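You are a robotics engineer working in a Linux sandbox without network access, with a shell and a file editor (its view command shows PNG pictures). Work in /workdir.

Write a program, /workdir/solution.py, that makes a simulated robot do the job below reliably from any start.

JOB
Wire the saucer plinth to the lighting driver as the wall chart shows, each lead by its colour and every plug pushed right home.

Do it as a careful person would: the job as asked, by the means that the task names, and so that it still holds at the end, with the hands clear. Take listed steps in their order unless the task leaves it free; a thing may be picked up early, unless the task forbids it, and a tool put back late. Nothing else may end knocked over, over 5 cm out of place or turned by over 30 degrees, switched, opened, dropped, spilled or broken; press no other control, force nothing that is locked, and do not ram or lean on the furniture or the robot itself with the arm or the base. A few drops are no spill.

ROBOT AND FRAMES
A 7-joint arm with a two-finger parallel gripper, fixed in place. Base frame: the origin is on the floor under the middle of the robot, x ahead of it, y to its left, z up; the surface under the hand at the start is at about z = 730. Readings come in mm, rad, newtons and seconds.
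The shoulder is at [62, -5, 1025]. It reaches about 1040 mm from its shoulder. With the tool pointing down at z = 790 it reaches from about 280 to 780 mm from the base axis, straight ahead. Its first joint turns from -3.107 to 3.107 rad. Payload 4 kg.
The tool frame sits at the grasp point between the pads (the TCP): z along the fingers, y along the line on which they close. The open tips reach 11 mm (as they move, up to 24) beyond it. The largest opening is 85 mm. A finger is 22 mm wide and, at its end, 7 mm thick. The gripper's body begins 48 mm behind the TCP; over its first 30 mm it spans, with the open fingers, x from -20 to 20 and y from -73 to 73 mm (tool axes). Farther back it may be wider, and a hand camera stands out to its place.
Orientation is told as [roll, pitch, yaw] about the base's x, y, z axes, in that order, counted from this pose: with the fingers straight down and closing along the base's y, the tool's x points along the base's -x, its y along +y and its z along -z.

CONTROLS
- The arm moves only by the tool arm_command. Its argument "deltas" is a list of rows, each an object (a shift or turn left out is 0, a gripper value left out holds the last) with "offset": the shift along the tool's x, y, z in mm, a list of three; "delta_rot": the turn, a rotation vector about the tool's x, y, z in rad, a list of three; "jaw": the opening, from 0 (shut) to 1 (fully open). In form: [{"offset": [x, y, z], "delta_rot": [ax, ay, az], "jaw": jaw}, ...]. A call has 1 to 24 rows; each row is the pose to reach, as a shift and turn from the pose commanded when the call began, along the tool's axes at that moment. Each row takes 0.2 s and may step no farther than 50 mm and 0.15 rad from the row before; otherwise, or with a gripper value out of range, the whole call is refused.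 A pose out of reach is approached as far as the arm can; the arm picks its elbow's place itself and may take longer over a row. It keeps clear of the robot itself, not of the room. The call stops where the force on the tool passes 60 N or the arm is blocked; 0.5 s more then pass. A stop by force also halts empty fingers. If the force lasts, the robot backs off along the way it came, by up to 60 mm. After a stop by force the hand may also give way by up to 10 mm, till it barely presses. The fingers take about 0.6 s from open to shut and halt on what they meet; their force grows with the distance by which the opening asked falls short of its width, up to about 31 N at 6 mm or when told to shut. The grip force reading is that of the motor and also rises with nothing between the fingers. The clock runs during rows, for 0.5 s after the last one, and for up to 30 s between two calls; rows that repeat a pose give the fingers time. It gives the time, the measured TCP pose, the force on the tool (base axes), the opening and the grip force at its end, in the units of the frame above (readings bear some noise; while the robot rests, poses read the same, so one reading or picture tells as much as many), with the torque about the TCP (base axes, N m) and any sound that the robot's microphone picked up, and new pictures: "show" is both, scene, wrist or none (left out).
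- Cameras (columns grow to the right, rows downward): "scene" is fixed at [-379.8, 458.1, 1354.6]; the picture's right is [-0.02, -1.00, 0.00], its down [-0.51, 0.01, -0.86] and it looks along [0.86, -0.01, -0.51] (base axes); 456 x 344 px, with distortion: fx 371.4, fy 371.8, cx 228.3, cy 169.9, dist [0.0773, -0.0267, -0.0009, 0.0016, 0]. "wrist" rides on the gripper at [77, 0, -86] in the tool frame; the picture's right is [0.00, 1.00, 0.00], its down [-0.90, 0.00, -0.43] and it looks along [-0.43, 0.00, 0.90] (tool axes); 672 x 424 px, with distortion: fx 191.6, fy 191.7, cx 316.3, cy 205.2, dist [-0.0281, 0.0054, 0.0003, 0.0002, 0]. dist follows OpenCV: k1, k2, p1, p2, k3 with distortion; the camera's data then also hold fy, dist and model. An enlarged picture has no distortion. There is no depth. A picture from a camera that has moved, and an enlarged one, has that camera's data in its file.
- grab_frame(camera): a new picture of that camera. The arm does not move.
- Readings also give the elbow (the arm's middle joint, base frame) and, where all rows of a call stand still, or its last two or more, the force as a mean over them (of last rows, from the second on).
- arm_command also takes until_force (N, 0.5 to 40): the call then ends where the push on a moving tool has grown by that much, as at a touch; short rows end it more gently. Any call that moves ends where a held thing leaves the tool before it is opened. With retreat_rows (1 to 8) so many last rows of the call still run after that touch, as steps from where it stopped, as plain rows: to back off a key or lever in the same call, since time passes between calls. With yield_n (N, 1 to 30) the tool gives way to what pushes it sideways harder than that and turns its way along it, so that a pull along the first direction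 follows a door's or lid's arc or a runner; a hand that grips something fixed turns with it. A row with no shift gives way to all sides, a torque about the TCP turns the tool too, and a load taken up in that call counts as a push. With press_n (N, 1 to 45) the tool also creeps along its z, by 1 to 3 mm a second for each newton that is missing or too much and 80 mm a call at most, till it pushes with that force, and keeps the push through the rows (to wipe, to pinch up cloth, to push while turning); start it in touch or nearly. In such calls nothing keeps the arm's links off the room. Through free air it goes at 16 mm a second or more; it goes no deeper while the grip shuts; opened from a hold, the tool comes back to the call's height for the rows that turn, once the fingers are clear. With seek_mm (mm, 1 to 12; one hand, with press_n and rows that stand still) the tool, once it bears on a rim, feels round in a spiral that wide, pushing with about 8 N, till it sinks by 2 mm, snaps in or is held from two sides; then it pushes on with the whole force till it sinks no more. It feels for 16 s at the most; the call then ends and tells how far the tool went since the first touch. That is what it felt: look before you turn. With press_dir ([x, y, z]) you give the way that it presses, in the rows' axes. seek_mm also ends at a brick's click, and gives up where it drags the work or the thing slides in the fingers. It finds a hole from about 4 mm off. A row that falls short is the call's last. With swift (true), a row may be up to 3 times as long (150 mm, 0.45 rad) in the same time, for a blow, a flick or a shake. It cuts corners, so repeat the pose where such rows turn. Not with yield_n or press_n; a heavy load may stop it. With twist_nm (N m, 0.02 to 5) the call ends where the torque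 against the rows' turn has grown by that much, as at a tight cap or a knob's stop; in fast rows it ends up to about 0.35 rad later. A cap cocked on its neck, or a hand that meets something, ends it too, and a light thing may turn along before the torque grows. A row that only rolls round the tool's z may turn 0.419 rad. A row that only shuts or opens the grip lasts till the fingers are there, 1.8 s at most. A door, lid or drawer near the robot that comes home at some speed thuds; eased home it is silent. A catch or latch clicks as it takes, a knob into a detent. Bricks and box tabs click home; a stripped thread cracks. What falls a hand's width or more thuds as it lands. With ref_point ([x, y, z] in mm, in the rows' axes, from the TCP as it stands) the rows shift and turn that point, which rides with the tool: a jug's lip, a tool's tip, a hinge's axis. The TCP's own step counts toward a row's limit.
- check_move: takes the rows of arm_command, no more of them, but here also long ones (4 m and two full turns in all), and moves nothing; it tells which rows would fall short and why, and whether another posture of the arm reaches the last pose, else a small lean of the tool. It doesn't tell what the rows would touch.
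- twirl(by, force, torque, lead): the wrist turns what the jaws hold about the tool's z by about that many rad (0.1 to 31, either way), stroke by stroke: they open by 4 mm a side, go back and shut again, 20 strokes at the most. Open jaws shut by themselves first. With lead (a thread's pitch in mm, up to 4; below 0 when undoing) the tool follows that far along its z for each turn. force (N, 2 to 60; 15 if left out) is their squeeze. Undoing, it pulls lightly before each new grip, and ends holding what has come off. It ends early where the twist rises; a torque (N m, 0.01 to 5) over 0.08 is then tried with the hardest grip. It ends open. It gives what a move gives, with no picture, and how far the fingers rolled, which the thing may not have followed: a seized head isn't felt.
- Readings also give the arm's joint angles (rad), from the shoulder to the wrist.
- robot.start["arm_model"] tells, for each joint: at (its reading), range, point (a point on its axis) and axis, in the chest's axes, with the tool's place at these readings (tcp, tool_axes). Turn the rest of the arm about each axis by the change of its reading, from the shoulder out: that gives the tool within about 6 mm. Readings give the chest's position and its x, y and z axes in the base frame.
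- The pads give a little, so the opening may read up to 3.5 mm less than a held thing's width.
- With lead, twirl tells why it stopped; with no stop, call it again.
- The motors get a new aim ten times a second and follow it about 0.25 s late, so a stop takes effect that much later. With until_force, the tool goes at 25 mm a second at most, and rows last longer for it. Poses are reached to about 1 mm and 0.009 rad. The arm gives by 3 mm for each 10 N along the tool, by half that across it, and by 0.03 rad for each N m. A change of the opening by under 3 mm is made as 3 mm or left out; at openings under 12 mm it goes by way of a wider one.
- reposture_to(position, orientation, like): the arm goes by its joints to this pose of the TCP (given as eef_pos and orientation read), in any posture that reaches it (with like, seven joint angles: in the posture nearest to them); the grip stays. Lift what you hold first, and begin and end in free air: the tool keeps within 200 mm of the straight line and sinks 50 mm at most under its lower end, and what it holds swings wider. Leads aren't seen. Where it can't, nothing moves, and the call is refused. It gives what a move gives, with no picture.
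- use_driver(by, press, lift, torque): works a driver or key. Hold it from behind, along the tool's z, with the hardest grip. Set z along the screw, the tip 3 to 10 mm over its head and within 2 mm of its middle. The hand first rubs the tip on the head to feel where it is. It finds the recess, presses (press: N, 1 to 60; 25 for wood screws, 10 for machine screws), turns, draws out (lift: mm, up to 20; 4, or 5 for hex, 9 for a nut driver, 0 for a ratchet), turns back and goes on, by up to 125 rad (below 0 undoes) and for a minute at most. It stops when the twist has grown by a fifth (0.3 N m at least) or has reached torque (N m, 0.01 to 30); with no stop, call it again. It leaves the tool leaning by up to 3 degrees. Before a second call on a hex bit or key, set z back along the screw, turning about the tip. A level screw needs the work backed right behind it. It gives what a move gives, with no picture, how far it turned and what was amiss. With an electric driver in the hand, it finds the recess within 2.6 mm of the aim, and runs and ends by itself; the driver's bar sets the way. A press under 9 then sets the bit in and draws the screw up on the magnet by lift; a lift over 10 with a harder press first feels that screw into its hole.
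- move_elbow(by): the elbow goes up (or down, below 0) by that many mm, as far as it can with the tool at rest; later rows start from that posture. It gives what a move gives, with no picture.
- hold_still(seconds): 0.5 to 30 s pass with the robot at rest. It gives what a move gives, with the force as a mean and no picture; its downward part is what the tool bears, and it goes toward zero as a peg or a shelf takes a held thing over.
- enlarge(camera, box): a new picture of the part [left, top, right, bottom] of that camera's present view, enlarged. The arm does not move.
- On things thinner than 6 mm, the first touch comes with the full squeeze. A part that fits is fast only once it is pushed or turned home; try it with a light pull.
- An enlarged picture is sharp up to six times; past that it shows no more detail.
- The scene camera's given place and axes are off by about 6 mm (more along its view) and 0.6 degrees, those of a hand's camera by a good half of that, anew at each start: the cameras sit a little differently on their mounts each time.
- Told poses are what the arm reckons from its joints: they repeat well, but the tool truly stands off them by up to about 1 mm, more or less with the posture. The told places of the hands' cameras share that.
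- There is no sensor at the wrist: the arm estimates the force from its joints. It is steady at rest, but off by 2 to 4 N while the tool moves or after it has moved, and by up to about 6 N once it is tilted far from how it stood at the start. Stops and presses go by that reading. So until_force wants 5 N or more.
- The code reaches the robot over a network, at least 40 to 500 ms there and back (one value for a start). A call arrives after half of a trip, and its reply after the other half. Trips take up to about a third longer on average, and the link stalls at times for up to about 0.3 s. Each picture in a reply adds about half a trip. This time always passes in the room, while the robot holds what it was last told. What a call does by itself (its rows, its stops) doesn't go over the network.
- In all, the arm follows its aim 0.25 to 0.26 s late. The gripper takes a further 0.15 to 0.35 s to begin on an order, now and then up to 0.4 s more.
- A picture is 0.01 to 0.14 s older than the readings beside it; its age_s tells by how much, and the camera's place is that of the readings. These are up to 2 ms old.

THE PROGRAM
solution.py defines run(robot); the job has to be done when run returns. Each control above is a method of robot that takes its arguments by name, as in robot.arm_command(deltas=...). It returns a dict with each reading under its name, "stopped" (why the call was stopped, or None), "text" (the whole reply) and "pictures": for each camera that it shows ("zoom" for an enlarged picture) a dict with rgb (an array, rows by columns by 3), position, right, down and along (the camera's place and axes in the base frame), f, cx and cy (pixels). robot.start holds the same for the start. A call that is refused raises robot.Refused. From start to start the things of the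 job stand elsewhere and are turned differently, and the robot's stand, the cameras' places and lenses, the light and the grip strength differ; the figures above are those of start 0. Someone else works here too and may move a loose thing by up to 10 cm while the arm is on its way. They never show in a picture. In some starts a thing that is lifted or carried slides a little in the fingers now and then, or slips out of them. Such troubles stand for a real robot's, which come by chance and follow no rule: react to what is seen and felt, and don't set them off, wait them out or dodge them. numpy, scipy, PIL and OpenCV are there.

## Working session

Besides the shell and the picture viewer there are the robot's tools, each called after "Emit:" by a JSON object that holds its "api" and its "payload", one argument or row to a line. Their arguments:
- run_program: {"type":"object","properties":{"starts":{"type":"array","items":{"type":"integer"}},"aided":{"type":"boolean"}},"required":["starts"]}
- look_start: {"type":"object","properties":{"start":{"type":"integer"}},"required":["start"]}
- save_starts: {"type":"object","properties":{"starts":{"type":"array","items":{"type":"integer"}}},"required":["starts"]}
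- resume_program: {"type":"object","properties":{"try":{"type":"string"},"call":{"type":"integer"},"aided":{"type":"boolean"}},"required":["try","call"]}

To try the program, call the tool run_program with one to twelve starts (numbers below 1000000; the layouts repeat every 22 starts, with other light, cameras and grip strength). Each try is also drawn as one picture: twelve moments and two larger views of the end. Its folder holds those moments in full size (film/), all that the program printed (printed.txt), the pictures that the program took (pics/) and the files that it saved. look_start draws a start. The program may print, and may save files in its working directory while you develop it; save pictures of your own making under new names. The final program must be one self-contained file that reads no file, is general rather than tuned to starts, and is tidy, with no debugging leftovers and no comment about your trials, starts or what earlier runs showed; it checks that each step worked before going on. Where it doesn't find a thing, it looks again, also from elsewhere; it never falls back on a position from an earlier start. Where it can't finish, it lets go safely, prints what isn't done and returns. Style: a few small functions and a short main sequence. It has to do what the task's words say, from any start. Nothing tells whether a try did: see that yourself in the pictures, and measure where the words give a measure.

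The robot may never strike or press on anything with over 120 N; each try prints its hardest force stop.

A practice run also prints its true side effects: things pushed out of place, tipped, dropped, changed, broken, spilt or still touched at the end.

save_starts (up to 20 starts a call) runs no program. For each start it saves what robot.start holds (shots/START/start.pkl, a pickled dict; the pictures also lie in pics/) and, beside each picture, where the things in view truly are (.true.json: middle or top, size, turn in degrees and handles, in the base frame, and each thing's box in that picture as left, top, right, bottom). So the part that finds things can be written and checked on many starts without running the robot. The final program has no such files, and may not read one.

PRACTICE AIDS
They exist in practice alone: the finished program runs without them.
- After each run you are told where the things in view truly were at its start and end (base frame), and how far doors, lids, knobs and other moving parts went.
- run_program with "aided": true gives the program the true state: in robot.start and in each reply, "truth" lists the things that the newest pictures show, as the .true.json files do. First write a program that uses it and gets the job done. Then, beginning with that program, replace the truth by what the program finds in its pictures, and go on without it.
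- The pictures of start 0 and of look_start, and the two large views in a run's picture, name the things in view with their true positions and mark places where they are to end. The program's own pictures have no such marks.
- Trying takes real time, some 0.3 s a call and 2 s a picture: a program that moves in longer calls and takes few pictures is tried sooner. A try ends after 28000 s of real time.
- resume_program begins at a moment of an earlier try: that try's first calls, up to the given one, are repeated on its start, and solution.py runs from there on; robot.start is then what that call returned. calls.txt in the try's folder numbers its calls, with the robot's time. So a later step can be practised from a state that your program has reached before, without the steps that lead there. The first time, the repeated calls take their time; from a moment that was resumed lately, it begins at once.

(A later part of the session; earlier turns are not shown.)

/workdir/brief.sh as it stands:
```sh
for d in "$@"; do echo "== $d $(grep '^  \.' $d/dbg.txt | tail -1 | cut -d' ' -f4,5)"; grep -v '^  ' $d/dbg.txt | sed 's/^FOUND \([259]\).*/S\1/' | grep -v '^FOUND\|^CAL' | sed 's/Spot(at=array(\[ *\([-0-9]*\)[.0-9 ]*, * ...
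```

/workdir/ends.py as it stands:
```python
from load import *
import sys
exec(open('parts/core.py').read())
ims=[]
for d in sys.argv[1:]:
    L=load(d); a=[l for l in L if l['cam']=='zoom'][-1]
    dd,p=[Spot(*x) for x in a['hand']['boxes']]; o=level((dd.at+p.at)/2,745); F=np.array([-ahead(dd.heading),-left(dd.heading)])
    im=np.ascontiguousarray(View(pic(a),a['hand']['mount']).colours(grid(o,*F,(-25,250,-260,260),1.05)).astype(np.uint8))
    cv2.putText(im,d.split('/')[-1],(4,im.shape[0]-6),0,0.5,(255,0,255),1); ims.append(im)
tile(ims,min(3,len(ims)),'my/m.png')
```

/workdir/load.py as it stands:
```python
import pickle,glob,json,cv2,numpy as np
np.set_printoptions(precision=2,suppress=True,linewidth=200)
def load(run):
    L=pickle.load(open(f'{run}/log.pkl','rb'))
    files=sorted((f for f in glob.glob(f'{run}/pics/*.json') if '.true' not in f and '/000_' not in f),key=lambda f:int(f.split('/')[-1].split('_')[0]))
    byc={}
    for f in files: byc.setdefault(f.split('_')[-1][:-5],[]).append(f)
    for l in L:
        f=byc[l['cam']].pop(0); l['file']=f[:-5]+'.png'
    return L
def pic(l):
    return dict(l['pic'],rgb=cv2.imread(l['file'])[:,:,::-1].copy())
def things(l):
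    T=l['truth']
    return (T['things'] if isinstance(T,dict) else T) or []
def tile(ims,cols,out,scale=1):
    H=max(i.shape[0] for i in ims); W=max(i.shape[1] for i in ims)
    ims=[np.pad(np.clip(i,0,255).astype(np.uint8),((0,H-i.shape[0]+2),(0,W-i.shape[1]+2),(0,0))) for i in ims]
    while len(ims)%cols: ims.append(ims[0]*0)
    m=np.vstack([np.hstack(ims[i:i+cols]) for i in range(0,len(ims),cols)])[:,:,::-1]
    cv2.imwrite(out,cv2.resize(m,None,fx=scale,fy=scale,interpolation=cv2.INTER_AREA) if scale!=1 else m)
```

Emit:
{"api": "run_program", "payload": {
  "starts": [220,221,222,224,229,230,231,233,234,235,236,238]
}}

```text
start 220: the program ran to its end; ended at 744 s after 393 calls; force stops 0; side effects: none; picture: runs/026_start220/film.png
truly, at the start (base frame, mm): green lead middle [138.0, 534.0, 733.0]; green plug middle [209.0, 637.0, 736.0], turned -44.0 degrees; green plug middle [237.0, 609.0, 736.0], turned -44.0 degrees; red lead middle [236.0, 477.0, 733.0]; red plug middle [289.0, 590.0, 736.0], turned -34.0 degrees; red plug middle [322.0, 567.0, 736.0], turned -34.0 degrees; white lead middle [381.0, 394.0, 734.0]; white plug middle [414.0, 513.0, 736.0], turned -23.0 degrees; white plug middle [450.0, 497.0, 736.0], turned -23.0 degrees; blue lead middle [259.0, 342.0, 732.0]; blue plug middle [343.0, 433.0, 736.0], turned -52.0 degrees; blue plug middle [368.0, 401.0, 736.0], turned -52.0 degrees; yellow lead middle [474.0, 291.0, 732.0]; yellow plug middle [555.0, 385.0, 736.0], turned -50.0 degrees; yellow plug middle [581.0, 354.0, 736.0], turned -50.0 degrees; spacer middle [580.0, 141.0, 743.0], turned -45.0 degrees
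truly, at the end (base frame, mm): green lead middle [423.0, 435.0, 745.0]; green plug middle [386.0, 605.0, 757.0], turned -45.0 degrees; green plug middle [594.0, 398.0, 756.0], turned -45.0 degrees; red lead middle [341.0, 517.0, 742.0]; red plug middle [306.0, 686.0, 756.0], turned -45.0 degrees; red plug middle [513.0, 478.0, 756.0], turned -46.0 degrees; white lead middle [383.0, 460.0, 740.0]; white plug middle [413.0, 579.0, 756.0], turned -45.0 degrees; white plug middle [540.0, 451.0, 756.0], turned -45.0 degrees; blue lead middle [392.0, 483.0, 744.0]; blue plug middle [333.0, 659.0, 756.0], turned -44.0 degrees; blue plug middle [567.0, 425.0, 756.0], turned -46.0 degrees; yellow lead middle [343.0, 486.0, 743.0]; yellow plug middle [359.0, 632.0, 756.0], turned -45.0 degrees; yellow plug middle [486.0, 505.0, 755.0], turned -45.0 degrees
All five leads are wired and every plug is home.

start 221: the program ran to its end; ended at 737 s after 393 calls; force stops 0; side effects: none; picture: runs/026_start221/film.png
truly, at the start (base frame, mm): green lead middle [44.0, 460.0, 733.0]; green plug middle [115.0, 562.0, 736.0], turned -44.0 degrees; green plug middle [144.0, 534.0, 736.0], turned -44.0 degrees; red lead middle [96.0, 536.0, 733.0]; red plug middle [162.0, 642.0, 736.0], turned -41.0 degrees; red plug middle [192.0, 616.0, 736.0], turned -41.0 degrees; white lead middle [118.0, 409.0, 732.0]; white plug middle [212.0, 490.0, 736.0], turned -58.0 degrees; white plug middle [233.0, 456.0, 736.0], turned -58.0 degrees; blue lead middle [257.0, 361.0, 732.0]; blue plug middle [321.0, 467.0, 736.0], turned -41.0 degrees; blue plug middle [352.0, 441.0, 736.0], turned -41.0 degrees; yellow lead middle [280.0, 204.0, 732.0]; yellow plug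 middle [334.0, 316.0, 736.0], turned -35.0 degrees; yellow plug middle [367.0, 293.0, 736.0], turned -35.0 degrees; rover middle [-186.0, 624.0, 746.0], turned -37.0 degrees
truly, at the end (base frame, mm): green lead middle [280.0, 435.0, 742.0]; green plug middle [245.0, 605.0, 756.0], turned -45.0 degrees; green plug middle [452.0, 398.0, 756.0], turned -46.0 degrees; red lead middle [202.0, 515.0, 742.0]; red plug middle [164.0, 686.0, 756.0], turned -45.0 degrees; red plug middle [372.0, 478.0, 756.0], turned -45.0 degrees; white lead middle [253.0, 436.0, 739.0]; white plug middle [272.0, 578.0, 756.0], turned -45.0 degrees; white plug middle [399.0, 451.0, 756.0], turned -46.0 degrees; blue lead middle [252.0, 485.0, 742.0]; blue plug middle [191.0, 659.0, 756.0], turned -45.0 degrees; blue plug middle [426.0, 425.0, 756.0], turned -46.0 degrees; yellow lead middle [200.0, 488.0, 742.0]; yellow plug middle [218.0, 632.0, 756.0], turned -45.0 degrees; yellow plug middle [345.0, 505.0, 756.0], turned -45.0 degrees
All five leads are wired and every plug is home.

start 222: the program ran to its end; ended at 644 s after 346 calls; force stops 0; side effects: none; picture: runs/026_start222/film.png
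truly, at the start (base frame, mm): green lead middle [372.0, 344.0, 733.0]; green plug middle [497.0, 338.0, 736.0], turned -102.0 degrees; green plug middle [488.0, 299.0, 736.0], turned -102.0 degrees; red lead middle [342.0, 185.0, 733.0]; red plug middle [467.0, 209.0, 736.0], turned -88.0 degrees; red plug middle [461.0, 173.0, 736.0], turned -87.0 degrees; white lead middle [361.0, 133.0, 733.0]; white plug middle [486.0, 135.0, 736.0], turned -97.0 degrees; white plug middle [480.0, 95.0, 736.0], turned -102.0 degrees; blue lead middle [321.0, 43.0, 732.0]; blue plug middle [446.0, 37.0, 736.0], turned -102.0 degrees; blue plug middle [437.0, -2.0, 736.0], turned -102.0 degrees; yellow lead middle [341.0, -56.0, 732.0]; yellow plug middle [464.0, -68.0, 736.0], turned -104.0 degrees; yellow plug middle [454.0, -106.0, 736.0], turned -104.0 degrees; rover middle [260.0, 523.0, 746.0], turned -82.0 degrees
truly, at the end (base frame, mm): green lead middle [457.0, 58.0, 745.0]; green plug middle [551.0, 205.0, 757.0], turned -90.0 degrees; green plug middle [551.0, -89.0, 756.0], turned -90.0 degrees; red lead middle [465.0, 170.0, 744.0]; red plug middle [551.0, 319.0, 756.0], turned -90.0 degrees; red plug middle [551.0, 25.0, 756.0], turned -91.0 degrees; white lead middle [438.0, 82.0, 739.0]; white plug middle [551.0, 167.0, 756.0], turned -90.0 degrees; white plug middle [551.0, -13.0, 756.0], turned -90.0 degrees; blue lead middle [479.0, 111.0, 744.0]; blue plug middle [551.0, 281.0, 756.0], turned -90.0 degrees; blue plug middle [551.0, -50.0, 756.0], turned -91.0 degrees; yellow lead middle [436.0, 150.0, 742.0]; yellow plug middle [551.0, 243.0, 756.0], turned -89.0 degrees; yellow plug middle [551.0, 63.0, 756.0], turned -90.0 degrees
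All five leads are wired and every plug is home.

start 224: the program ran to its end; ended at 967 s after 459 calls; force stops 0; side effects: none; picture: runs/026_start224/film.png
truly, at the start (base frame, mm): green lead middle [46.0, 527.0, 733.0]; green plug middle [160.0, 577.0, 736.0], turned -76.0 degrees; green plug middle [170.0, 538.0, 736.0], turned -76.0 degrees; red lead middle [172.0, 440.0, 733.0]; red plug middle [254.0, 531.0, 736.0], turned -50.0 degrees; red plug middle [278.0, 506.0, 736.0], turned -56.0 degrees; white lead middle [198.0, 389.0, 733.0]; white plug middle [318.0, 432.0, 736.0], turned -71.0 degrees; white plug middle [320.0, 393.0, 736.0], turned -77.0 degrees; blue lead middle [186.0, 269.0, 732.0]; blue plug middle [299.0, 321.0, 736.0], turned -74.0 degrees; blue plug middle [310.0, 283.0, 736.0], turned -74.0 degrees; yellow lead middle [422.0, 169.0, 732.0]; yellow plug middle [429.0, 293.0, 736.0], turned -12.0 degrees; yellow plug middle [468.0, 284.0, 736.0], turned -12.0 degrees; rover middle [-115.0, 554.0, 746.0], turned -37.0 degrees
truly, at the end (base frame, mm): green lead middle [352.0, 365.0, 744.0]; green plug middle [315.0, 535.0, 756.0], turned -45.0 degrees; green plug middle [523.0, 327.0, 756.0], turned -45.0 degrees; red lead middle [276.0, 442.0, 742.0]; red plug middle [235.0, 615.0, 756.0], turned -44.0 degrees; red plug middle [443.0, 407.0, 756.0], turned -45.0 degrees; white lead middle [319.0, 379.0, 740.0]; white plug middle [342.0, 508.0, 756.0], turned -45.0 degrees; white plug middle [469.0, 381.0, 756.0], turned -45.0 degrees; blue lead middle [316.0, 412.0, 742.0]; blue plug middle [262.0, 588.0, 756.0], turned -43.0 degrees; blue plug middle [496.0, 354.0, 756.0], turned -47.0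 degrees; yellow lead middle [272.0, 416.0, 742.0]; yellow plug middle [289.0, 562.0, 756.0], turned -45.0 degrees; yellow plug middle [416.0, 434.0, 756.0], turned -45.0 degrees
All five leads are wired and every plug is home.

start 229: the program ran to its end; ended at 694 s after 341 calls; force stops 0; side effects: none; picture: runs/026_start229/film.png
truly, at the start (base frame, mm): green lead middle [98.0, 512.0, 733.0]; green plug middle [190.0, 596.0, 736.0], turned -57.0 degrees; green plug middle [212.0, 563.0, 736.0], turned -57.0 degrees; red lead middle [182.0, 439.0, 733.0]; red plug middle [261.0, 536.0, 736.0], turned -48.0 degrees; red plug middle [288.0, 506.0, 736.0], turned -48.0 degrees; white lead middle [311.0, 324.0, 732.0]; white plug middle [349.0, 442.0, 736.0], turned -27.0 degrees; white plug middle [384.0, 424.0, 736.0], turned -27.0 degrees; blue lead middle [342.0, 253.0, 732.0]; blue plug middle [413.0, 355.0, 736.0], turned -44.0 degrees; blue plug middle [442.0, 327.0, 736.0], turned -44.0 degrees; yellow lead middle [490.0, 204.0, 732.0]; yellow plug middle [507.0, 324.0, 736.0], turned -12.0 degrees; yellow plug middle [546.0, 316.0, 736.0], turned -12.0 degrees; crew cabin middle [47.0, 716.0, 775.0], turned -45.0 degrees
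truly, at the end (base frame, mm): green lead middle [387.0, 400.0, 743.0]; green plug middle [351.0, 570.0, 756.0], turned -45.0 degrees; green plug middle [559.0, 362.0, 756.0], turned -46.0 degrees; red lead middle [301.0, 486.0, 742.0]; red plug middle [270.0, 650.0, 756.0], turned -44.0 degrees; red plug middle [478.0, 443.0, 756.0], turned -47.0 degrees; white lead middle [363.0, 396.0, 738.0]; white plug middle [378.0, 543.0, 756.0], turned -44.0 degrees; white plug middle [505.0, 416.0, 756.0], turned -45.0 degrees; blue lead middle [357.0, 449.0, 744.0]; blue plug middle [297.0, 624.0, 756.0], turned -44.0 degrees; blue plug middle [532.0, 389.0, 756.0], turned -46.0 degrees; yellow lead middle [304.0, 455.0, 742.0]; yellow plug middle [324.0, 597.0, 756.0], turned -45.0 degrees; yellow plug middle [451.0, 470.0, 756.0], turned -45.0 degrees
All five leads are wired and every plug is home.

start 230: the program ran to its end; ended at 704 s after 397 calls; force stops 0; side effects: none; picture: runs/026_start230/film.png
truly, at the start (base frame, mm): green lead middle [85.0, 524.0, 733.0]; green plug middle [158.0, 624.0, 736.0], turned -43.0 degrees; green plug middle [186.0, 595.0, 736.0], turned -50.0 degrees; red lead middle [154.0, 497.0, 733.0]; red plug middle [249.0, 576.0, 736.0], turned -56.0 degrees; red plug middle [271.0, 542.0, 736.0], turned -61.0 degrees; white lead middle [254.0, 469.0, 732.0]; white plug middle [359.0, 536.0, 736.0], turned -67.0 degrees; white plug middle [375.0, 499.0, 736.0], turned -67.0 degrees; blue lead middle [282.0, 275.0, 732.0]; blue plug middle [311.0, 398.0, 736.0], turned -19.0 degrees; blue plug middle [341.0, 382.0, 736.0], turned -26.0 degrees; yellow lead middle [383.0, 302.0, 732.0]; yellow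 plug middle [462.0, 394.0, 736.0], turned -51.0 degrees; yellow plug middle [492.0, 366.0, 736.0], turned -50.0 degrees; rover middle [-115.0, 624.0, 746.0], turned -37.0 degrees
truly, at the end (base frame, mm): green lead middle [352.0, 435.0, 745.0]; green plug middle [315.0, 605.0, 757.0], turned -45.0 degrees; green plug middle [523.0, 398.0, 756.0], turned -45.0 degrees; red lead middle [277.0, 520.0, 744.0]; red plug middle [235.0, 686.0, 756.0], turned -45.0 degrees; red plug middle [443.0, 478.0, 756.0], turned -45.0 degrees; white lead middle [323.0, 437.0, 739.0]; white plug middle [342.0, 579.0, 756.0], turned -45.0 degrees; white plug middle [469.0, 451.0, 756.0], turned -46.0 degrees; blue lead middle [336.0, 480.0, 742.0]; blue plug middle [262.0, 659.0, 757.0], turned -44.0 degrees; blue plug middle [496.0, 425.0, 756.0], turned -47.0 degrees; yellow lead middle [273.0, 486.0, 741.0]; yellow plug middle [289.0, 632.0, 756.0], turned -45.0 degrees; yellow plug middle [416.0, 505.0, 756.0], turned -45.0 degrees
All five leads are wired and every plug is home.

start 231: the program ran to its end; ended at 731 s after 423 calls; force stops 0; side effects: none; picture: runs/026_start231/film.png
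truly, at the start (base frame, mm): green lead middle [102.0, 514.0, 733.0]; green plug middle [162.0, 623.0, 736.0], turned -38.0 degrees; green plug middle [194.0, 598.0, 736.0], turned -38.0 degrees; red lead middle [203.0, 422.0, 733.0]; red plug middle [244.0, 538.0, 736.0], turned -26.0 degrees; red plug middle [280.0, 522.0, 736.0], turned -32.0 degrees; white lead middle [241.0, 396.0, 733.0]; white plug middle [320.0, 492.0, 736.0], turned -49.0 degrees; white plug middle [347.0, 462.0, 736.0], turned -48.0 degrees; blue lead middle [353.0, 356.0, 732.0]; blue plug middle [421.0, 461.0, 736.0], turned -42.0 degrees; blue plug middle [451.0, 434.0, 736.0], turned -42.0 degrees; yellow lead middle [395.0, 258.0, 732.0]; yellow plug middle [493.0, 334.0, 736.0], turned -62.0 degrees; yellow plug middle [512.0, 299.0, 736.0], turned -62.0 degrees; spacer middle [509.0, 141.0, 743.0], turned -45.0 degrees
truly, at the end (base frame, mm): green lead middle [352.0, 435.0, 743.0]; green plug middle [315.0, 605.0, 755.0], turned -45.0 degrees; green plug middle [523.0, 398.0, 756.0], turned -45.0 degrees; red lead middle [280.0, 515.0, 743.0]; red plug middle [235.0, 685.0, 756.0], turned -43.0 degrees; red plug middle [443.0, 478.0, 756.0], turned -45.0 degrees; white lead middle [324.0, 441.0, 739.0]; white plug middle [342.0, 578.0, 756.0], turned -45.0 degrees; white plug middle [470.0, 451.0, 756.0], turned -45.0 degrees; blue lead middle [336.0, 491.0, 749.0]; blue plug middle [262.0, 659.0, 756.0], turned -44.0 degrees; blue plug middle [496.0, 424.0, 756.0], turned -45.0 degrees; yellow lead middle [272.0, 487.0, 742.0]; yellow plug middle [289.0, 632.0, 756.0], turned -45.0 degrees; yellow plug middle [416.0, 505.0, 756.0], turned -45.0 degrees
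All five leads are wired and every plug is home.

start 233: the program ran to its end; ended at 693 s after 316 calls; force stops 0; side effects: none; picture: runs/026_start233/film.png
truly, at the start (base frame, mm): green lead middle [333.0, 513.0, 733.0]; green plug middle [457.0, 503.0, 736.0], turned -104.0 degrees; green plug middle [447.0, 464.0, 736.0], turned -104.0 degrees; red lead middle [355.0, 303.0, 733.0]; red plug middle [465.0, 362.0, 736.0], turned -69.0 degrees; red plug middle [476.0, 324.0, 736.0], turned -74.0 degrees; white lead middle [330.0, 258.0, 733.0]; white plug middle [453.0, 266.0, 736.0], turned -91.0 degrees; white plug middle [452.0, 227.0, 736.0], turned -96.0 degrees; blue lead middle [339.0, 143.0, 732.0]; blue plug middle [462.0, 162.0, 736.0], turned -90.0 degrees; blue plug middle [462.0, 122.0, 736.0], turned -90.0 degrees; yellow lead middle [399.0, 33.0, 732.0]; yellow plug middle [523.0, 36.0, 736.0], turned -98.0 degrees; yellow plug middle [518.0, -3.0, 736.0], turned -98.0 degrees; crew cabin middle [440.0, 673.0, 775.0], turned -90.0 degrees
truly, at the end (base frame, mm): green lead middle [457.0, 209.0, 745.0]; green plug middle [551.0, 355.0, 757.0], turned -90.0 degrees; green plug middle [551.0, 61.0, 756.0], turned -90.0 degrees; red lead middle [464.0, 318.0, 744.0]; red plug middle [551.0, 469.0, 756.0], turned -89.0 degrees; red plug middle [551.0, 175.0, 756.0], turned -90.0 degrees; white lead middle [439.0, 231.0, 740.0]; white plug middle [551.0, 317.0, 756.0], turned -90.0 degrees; white plug middle [551.0, 137.0, 756.0], turned -90.0 degrees; blue lead middle [479.0, 261.0, 744.0]; blue plug middle [551.0, 431.0, 757.0], turned -90.0 degrees; blue plug middle [551.0, 99.0, 756.0], turned -90.0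 degrees; yellow lead middle [437.0, 298.0, 742.0]; yellow plug middle [551.0, 393.0, 756.0], turned -89.0 degrees; yellow plug middle [551.0, 213.0, 756.0], turned -90.0 degrees
All five leads are wired and every plug is home.

start 234: the program ran to its end; ended at 593 s after 324 calls; force stops 0; side effects: none; picture: runs/026_start234/film.png
truly, at the start (base frame, mm): green lead middle [377.0, 280.0, 733.0]; green plug middle [499.0, 304.0, 736.0], turned -88.0 degrees; green plug middle [501.0, 264.0, 736.0], turned -88.0 degrees; red lead middle [358.0, 210.0, 733.0]; red plug middle [482.0, 214.0, 736.0], turned -97.0 degrees; red plug middle [477.0, 175.0, 736.0], turned -97.0 degrees; white lead middle [346.0, 8.0, 733.0]; white plug middle [451.0, 76.0, 736.0], turned -66.0 degrees; white plug middle [466.0, 39.0, 736.0], turned -67.0 degrees; blue lead middle [319.0, 30.0, 734.0]; blue plug middle [436.0, -15.0, 737.0], turned -122.0 degrees; blue plug middle [413.0, -53.0, 737.0], turned -119.0 degrees; yellow lead middle [336.0, -190.0, 732.0]; yellow plug middle [436.0, -116.0, 736.0], turned -62.0 degrees; yellow plug middle [454.0, -151.0, 736.0], turned -62.0 degrees; spacer middle [425.0, -310.0, 743.0], turned -90.0 degrees
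truly, at the end (base frame, mm): green lead middle [457.0, 8.0, 745.0]; green plug middle [551.0, 155.0, 757.0], turned -90.0 degrees; green plug middle [551.0, -139.0, 756.0], turned -90.0 degrees; red lead middle [462.0, 122.0, 742.0]; red plug middle [551.0, 269.0, 756.0], turned -89.0 degrees; red plug middle [551.0, -25.0, 756.0], turned -90.0 degrees; white lead middle [442.0, 43.0, 740.0]; white plug middle [551.0, 117.0, 756.0], turned -90.0 degrees; white plug middle [551.0, -63.0, 756.0], turned -90.0 degrees; blue lead middle [475.0, 60.0, 743.0]; blue plug middle [551.0, 230.0, 756.0], turned -88.0 degrees; blue plug middle [551.0, -101.0, 756.0], turned -90.0 degrees; yellow lead middle [439.0, 94.0, 742.0]; yellow plug middle [551.0, 193.0, 757.0], turned -89.0 degrees; yellow plug middle [551.0, 13.0, 756.0], turned -90.0 degrees
All five leads are wired and every plug is home.

start 235: the program ran to its end; ended at 623 s after 324 calls; force stops 0; side effects: none; picture: runs/026_start235/film.png
truly, at the start (base frame, mm): green lead middle [118.0, 454.0, 734.0]; green plug middle [184.0, 558.0, 736.0], turned -40.0 degrees; green plug middle [215.0, 533.0, 737.0], turned -42.0 degrees; red lead middle [136.0, 568.0, 733.0]; red plug middle [197.0, 676.0, 736.0], turned -38.0 degrees; red plug middle [229.0, 651.0, 736.0], turned -39.0 degrees; white lead middle [183.0, 517.0, 733.0]; white plug middle [295.0, 572.0, 736.0], turned -73.0 degrees; white plug middle [306.0, 534.0, 736.0], turned -73.0 degrees; blue lead middle [246.0, 431.0, 732.0]; blue plug middle [345.0, 507.0, 736.0], turned -62.0 degrees; blue plug middle [363.0, 471.0, 736.0], turned -62.0 degrees; yellow lead middle [308.0, 205.0, 731.0]; yellow plug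 middle [332.0, 327.0, 736.0], turned -21.0 degrees; yellow plug middle [370.0, 312.0, 736.0], turned -21.0 degrees; spacer middle [474.0, 177.0, 743.0], turned -45.0 degrees
truly, at the end (base frame, mm): green lead middle [314.0, 474.0, 742.0]; green plug middle [280.0, 641.0, 756.0], turned -44.0 degrees; green plug middle [488.0, 433.0, 756.0], turned -46.0 degrees; red lead middle [237.0, 551.0, 742.0]; red plug middle [200.0, 721.0, 756.0], turned -45.0 degrees; red plug middle [407.0, 514.0, 756.0], turned -45.0 degrees; white lead middle [288.0, 476.0, 739.0]; white plug middle [307.0, 614.0, 756.0], turned -45.0 degrees; white plug middle [434.0, 487.0, 756.0], turned -45.0 degrees; blue lead middle [289.0, 519.0, 744.0]; blue plug middle [226.0, 694.0, 755.0], turned -45.0 degrees; blue plug middle [461.0, 460.0, 756.0], turned -45.0 degrees; yellow lead middle [236.0, 523.0, 742.0]; yellow plug middle [253.0, 667.0, 756.0], turned -45.0 degrees; yellow plug middle [380.0, 540.0, 756.0], turned -45.0 degrees
All five leads are wired and every plug is home.

start 236: the program ran to its end; ended at 695 s after 366 calls; force stops 0; side effects: none; picture: runs/026_start236/film.png
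truly, at the start (base frame, mm): green lead middle [44.0, 491.0, 733.0]; green plug middle [116.0, 592.0, 736.0], turned -44.0 degrees; green plug middle [144.0, 564.0, 736.0], turned -44.0 degrees; red lead middle [109.0, 448.0, 733.0]; red plug middle [216.0, 512.0, 736.0], turned -68.0 degrees; red plug middle [230.0, 475.0, 736.0], turned -68.0 degrees; white lead middle [205.0, 400.0, 732.0]; white plug middle [311.0, 465.0, 736.0], turned -67.0 degrees; white plug middle [326.0, 428.0, 736.0], turned -67.0 degrees; blue lead middle [336.0, 233.0, 732.0]; blue plug middle [344.0, 358.0, 736.0], turned -18.0 degrees; blue plug middle [383.0, 347.0, 736.0], turned -16.0 degrees; yellow lead middle [292.0, 216.0, 734.0]; yellow plug middle [394.0, 283.0, 736.0], turned -68.0 degrees; yellow plug middle [415.0, 245.0, 737.0], turned -68.0 degrees; rover middle [-151.0, 589.0, 746.0], turned -37.0 degrees
truly, at the end (base frame, mm): green lead middle [313.0, 403.0, 742.0]; green plug middle [280.0, 570.0, 756.0], turned -45.0 degrees; green plug middle [488.0, 362.0, 756.0], turned -45.0 degrees; red lead middle [236.0, 489.0, 745.0]; red plug middle [200.0, 650.0, 756.0], turned -45.0 degrees; red plug middle [407.0, 443.0, 756.0], turned -45.0 degrees; white lead middle [300.0, 436.0, 760.0]; white plug middle [307.0, 543.0, 756.0], turned -45.0 degrees; white plug middle [434.0, 416.0, 756.0], turned -46.0 degrees; blue lead middle [289.0, 449.0, 743.0]; blue plug middle [226.0, 623.0, 756.0], turned -44.0 degrees; blue plug middle [461.0, 389.0, 756.0], turned -46.0 degrees; yellow lead middle [239.0, 450.0, 742.0]; yellow plug middle [253.0, 597.0, 756.0], turned -45.0 degrees; yellow plug middle [381.0, 470.0, 756.0], turned -45.0 degrees
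All five leads are wired and every plug is home.

start 238: the program ran to its end; ended at 957 s after 483 calls; force stops 0; side effects: none; picture: runs/026_start238/film.png
truly, at the start (base frame, mm): green lead middle [72.0, 564.0, 733.0]; green plug middle [182.0, 646.0, 736.0], turned -60.0 degrees; green plug middle [173.0, 601.0, 736.0], turned -50.0 degrees; red lead middle [149.0, 538.0, 733.0]; red plug middle [254.0, 598.0, 736.0], turned -67.0 degrees; red plug middle [273.0, 564.0, 736.0], turned -71.0 degrees; white lead middle [210.0, 429.0, 732.0]; white plug middle [291.0, 524.0, 736.0], turned -49.0 degrees; white plug middle [317.0, 493.0, 736.0], turned -49.0 degrees; blue lead middle [289.0, 333.0, 732.0]; blue plug middle [382.0, 417.0, 736.0], turned -57.0 degrees; blue plug middle [404.0, 383.0, 736.0], turned -57.0 degrees; yellow lead middle [335.0, 190.0, 732.0]; yellow plug middle [395.0, 298.0, 736.0], turned -38.0 degrees; yellow plug middle [427.0, 274.0, 736.0], turned -38.0 degrees
truly, at the end (base frame, mm): green lead middle [352.0, 435.0, 744.0]; green plug middle [315.0, 605.0, 756.0], turned -45.0 degrees; green plug middle [523.0, 398.0, 756.0], turned -45.0 degrees; red lead middle [278.0, 514.0, 746.0]; red plug middle [235.0, 686.0, 756.0], turned -45.0 degrees; red plug middle [443.0, 478.0, 756.0], turned -46.0 degrees; white lead middle [324.0, 436.0, 738.0]; white plug middle [342.0, 578.0, 756.0], turned -44.0 degrees; white plug middle [469.0, 451.0, 756.0], turned -46.0 degrees; blue lead middle [323.0, 484.0, 742.0]; blue plug middle [262.0, 659.0, 756.0], turned -44.0 degrees; blue plug middle [496.0, 425.0, 756.0], turned -46.0 degrees; yellow lead middle [287.0, 483.0, 739.0]; yellow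 plug middle [288.0, 632.0, 757.0], turned -45.0 degrees; yellow plug middle [416.0, 505.0, 756.0], turned -45.0 degrees
All five leads are wired and every plug is home.
```

```bash
cd /workdir; python ends.py runs/026_* && for r in runs/026_*; do sh brief.sh $r | tr '|' '\n' | grep -c CLEAR | tr '\n' ' '; sh brief.sh $r | tr '|' '\n' | grep -i '^==\|HOOKED\|LAID\|NOCARRY\|FLIP\|LANDED\|!' | cut -c1-70 | tr '\n' '|'; echo; done
```

```text
9 == runs/026_start220 392 744.0|
11 == runs/026_start221 392 737.1|
7 == runs/026_start222 344 643.6|
12 == runs/026_start224 458 966.1|
7 == runs/026_start229 340 693.7|
10 == runs/026_start230 396 704.2|
10 == runs/026_start231 422 730.9|LAID|
5 == runs/026_start233 315 692.4|
7 == runs/026_start234 322 592.8|
7 == runs/026_start235 323 622.9|
7 == runs/026_start236 365 694.4|NOCARRY 3 13.3 [1.6, -2.4, 0.8]|
14 == runs/026_start238 482 956.2|
```

View /workdir/my/m.png

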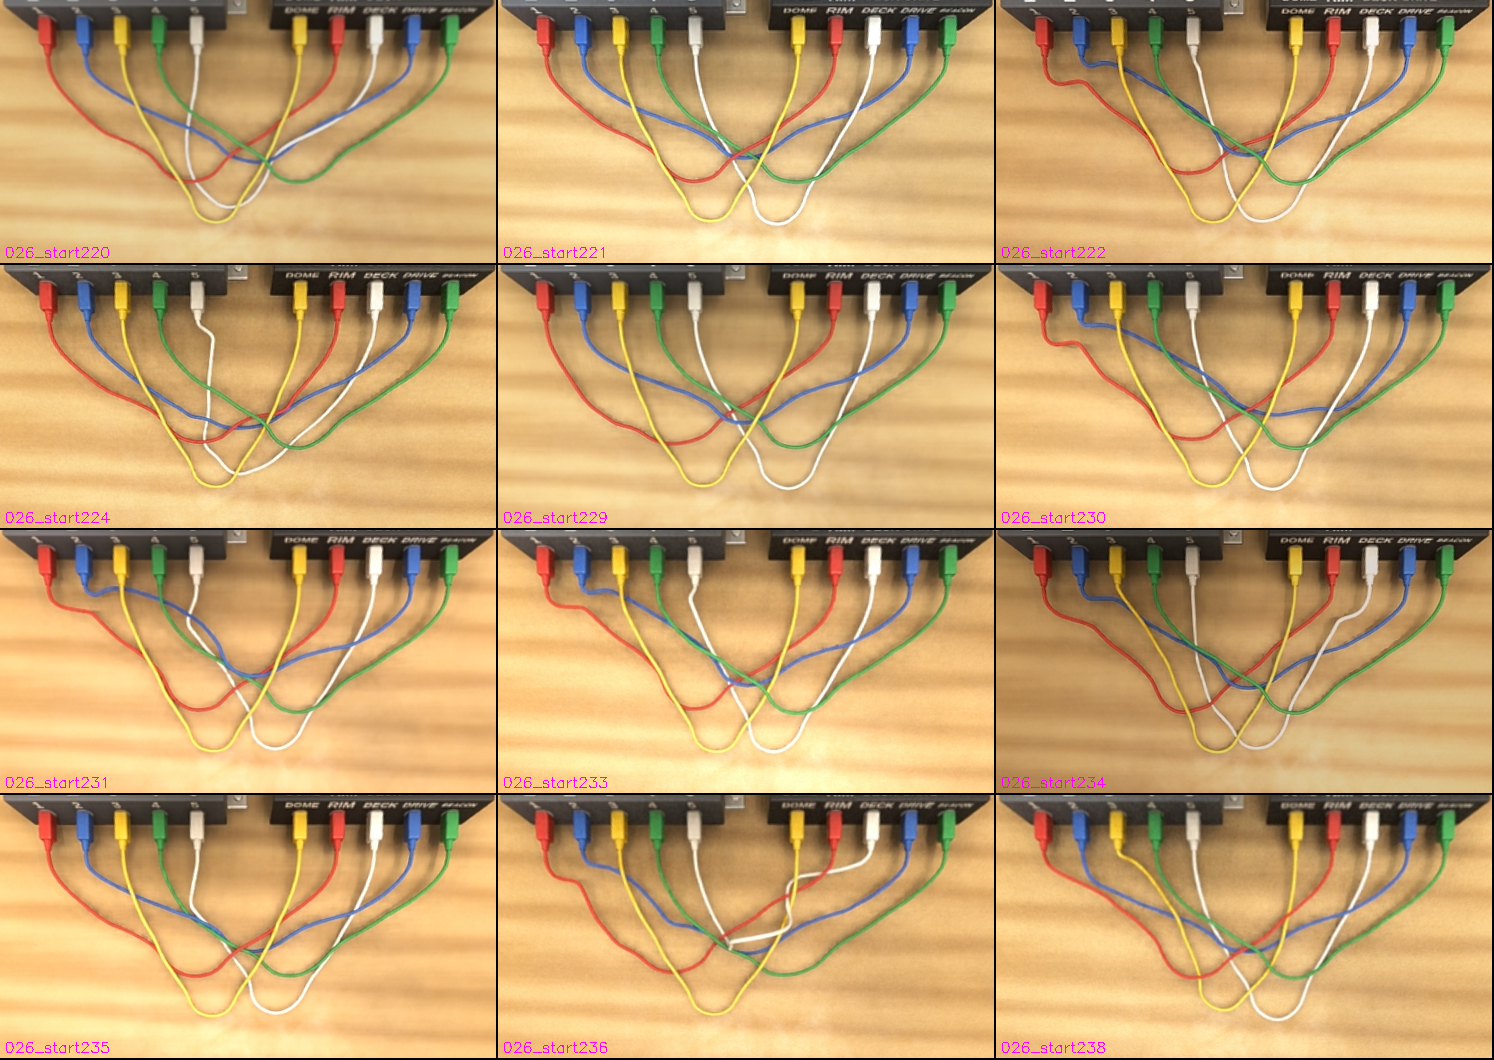

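```bash
cd /workdir && cat seq.py; grep -n -v '^  \.' runs/024_start161/dbg.txt | grep 'clear index\|CLEAR\|ORDER' | sed -n 1,50p | cut -c1-100
```

```text
# the overviews of one run, laid out on the bench
from load import *
import sys
exec(open('parts/core.py').read())
ims=[]
for arg in sys.argv[1:]:
    run,_,sel=arg.partition('@'); L=load('runs/'+run)
    O=[(i,l) for i,l in enumerate(L) if l['tag'] in('over','end','clear') and l['cam']=='zoom']
    if sel=='end': O=O[-1:]
    elif sel: a,b=map(int,sel.split(':')); O=[o for o in O if a<=o[0]<=b]
    for i,a in O:
        d,p=[Spot(*x) for x in a['hand']['boxes']]; o=level((d.at+p.at)/2,736.5); F=np.array([-ahead(d.heading),-left(d.heading)])
        pts=grid(o,*F,(-30,300,-330,330),1.7)
        im=np.ascontiguousarray(View(pic(a),a['hand']['mount']).colours(pts).astype(np.uint8))
        px=lambda q: tuple(int(v) for v in (((q-pts[0,0])@F.T)/1.7)[::-1])
        if 'plan' in a:
            P=a['plan']; cv2.circle(im,px(P['grip'][0]),4,(0,0,0),1); cv2.arrowedLine(im,px(P['plug'][0]),px(P['plug'][0]+P['shift']),(255,0,255),1)
        cv2.putText(im,f"{run[4:]} {i} n{a['n']}",(4,im.shape[0]-6),0,0.45,(255,0,255),1); ims.append(im)
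tile(ims,min(4,len(ims)),'my/m.png')
26:ORDER wbryg
31:  pic 26 zoom clear index 11
32:CLEAR draw 57 @ 33 by 49
47:  pic 39 zoom clear index 13
48:CLEAR draw 57 @ 33 by 55
63:  pic 52 zoom clear index 15
64:CLEAR draw 57 @ 33 by 55
79:  pic 65 zoom clear index 17
80:CLEAR draw 57 @ 33 by 55
95:  pic 78 zoom clear index 19
96:CLEAR draw 57 @ 33 by 55
164:ORDER bryg
169:  pic 135 zoom clear index 32
170:CLEAR draw 51 @ 33 by 47
191:  pic 152 zoom clear index 36
192:CLEAR nose 38 50 20 @ 16 by 14
207:  pic 163 zoom clear index 39
208:CLEAR draw 38 40 18 @ 122 by 68
225:  pic 177 zoom clear index 42
226:CLEAR draw 50 34 13 @ 101 by 45
270:  pic 212 zoom clear index 50
271:CLEAR draw 50 31 32 @ 92 by 82
309:  pic 240 zoom clear index 60
310:CLEAR aside 48 30 50 @ 51 by 50
331:  pic 257 zoom clear index 64
332:CLEAR aside 48 29 50 @ 39 by 47
371:  pic 286 zoom clear index 74
372:CLEAR draw 47 17 42 @ 93 by 45
410:  pic 314 zoom clear index 84
411:CLEAR aside 37 14 48 @ 58 by 50
450:  pic 343 zoom clear index 94
451:CLEAR nose 39 27 20 @ 8 by 63
487:  pic 368 zoom clear index 104
488:CLEAR draw 39 21 36 @ 88 by 21
528:  pic 397 zoom clear index 114
529:CLEAR nose 29 21 18 @ 8 by 54
564:ORDER yrg
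569:  pic 424 zoom clear index 125
570:CLEAR draw 57 @ 33 by 55
612:  pic 455 zoom clear index 136
613:CLEAR nose 9 55 24 @ 8 by 17
664:  pic 493 zoom clear index 148
665:CLEAR nose 38 55 47 @ 12 by 16
724:ORDER rg
735:  pic 548 zoom clear index 160
736:CLEAR draw 57 27 48 @ 33 by 55
817:  pic 608 zoom clear index 180
818:CLEAR draw 57 23 49 @ 33 by 51
880:ORDER g
894:  pic 664 zoom clear index 198
```

```bash
cd /workdir && python seq.py 024_start161@8:76
```

```text
(no output)
```

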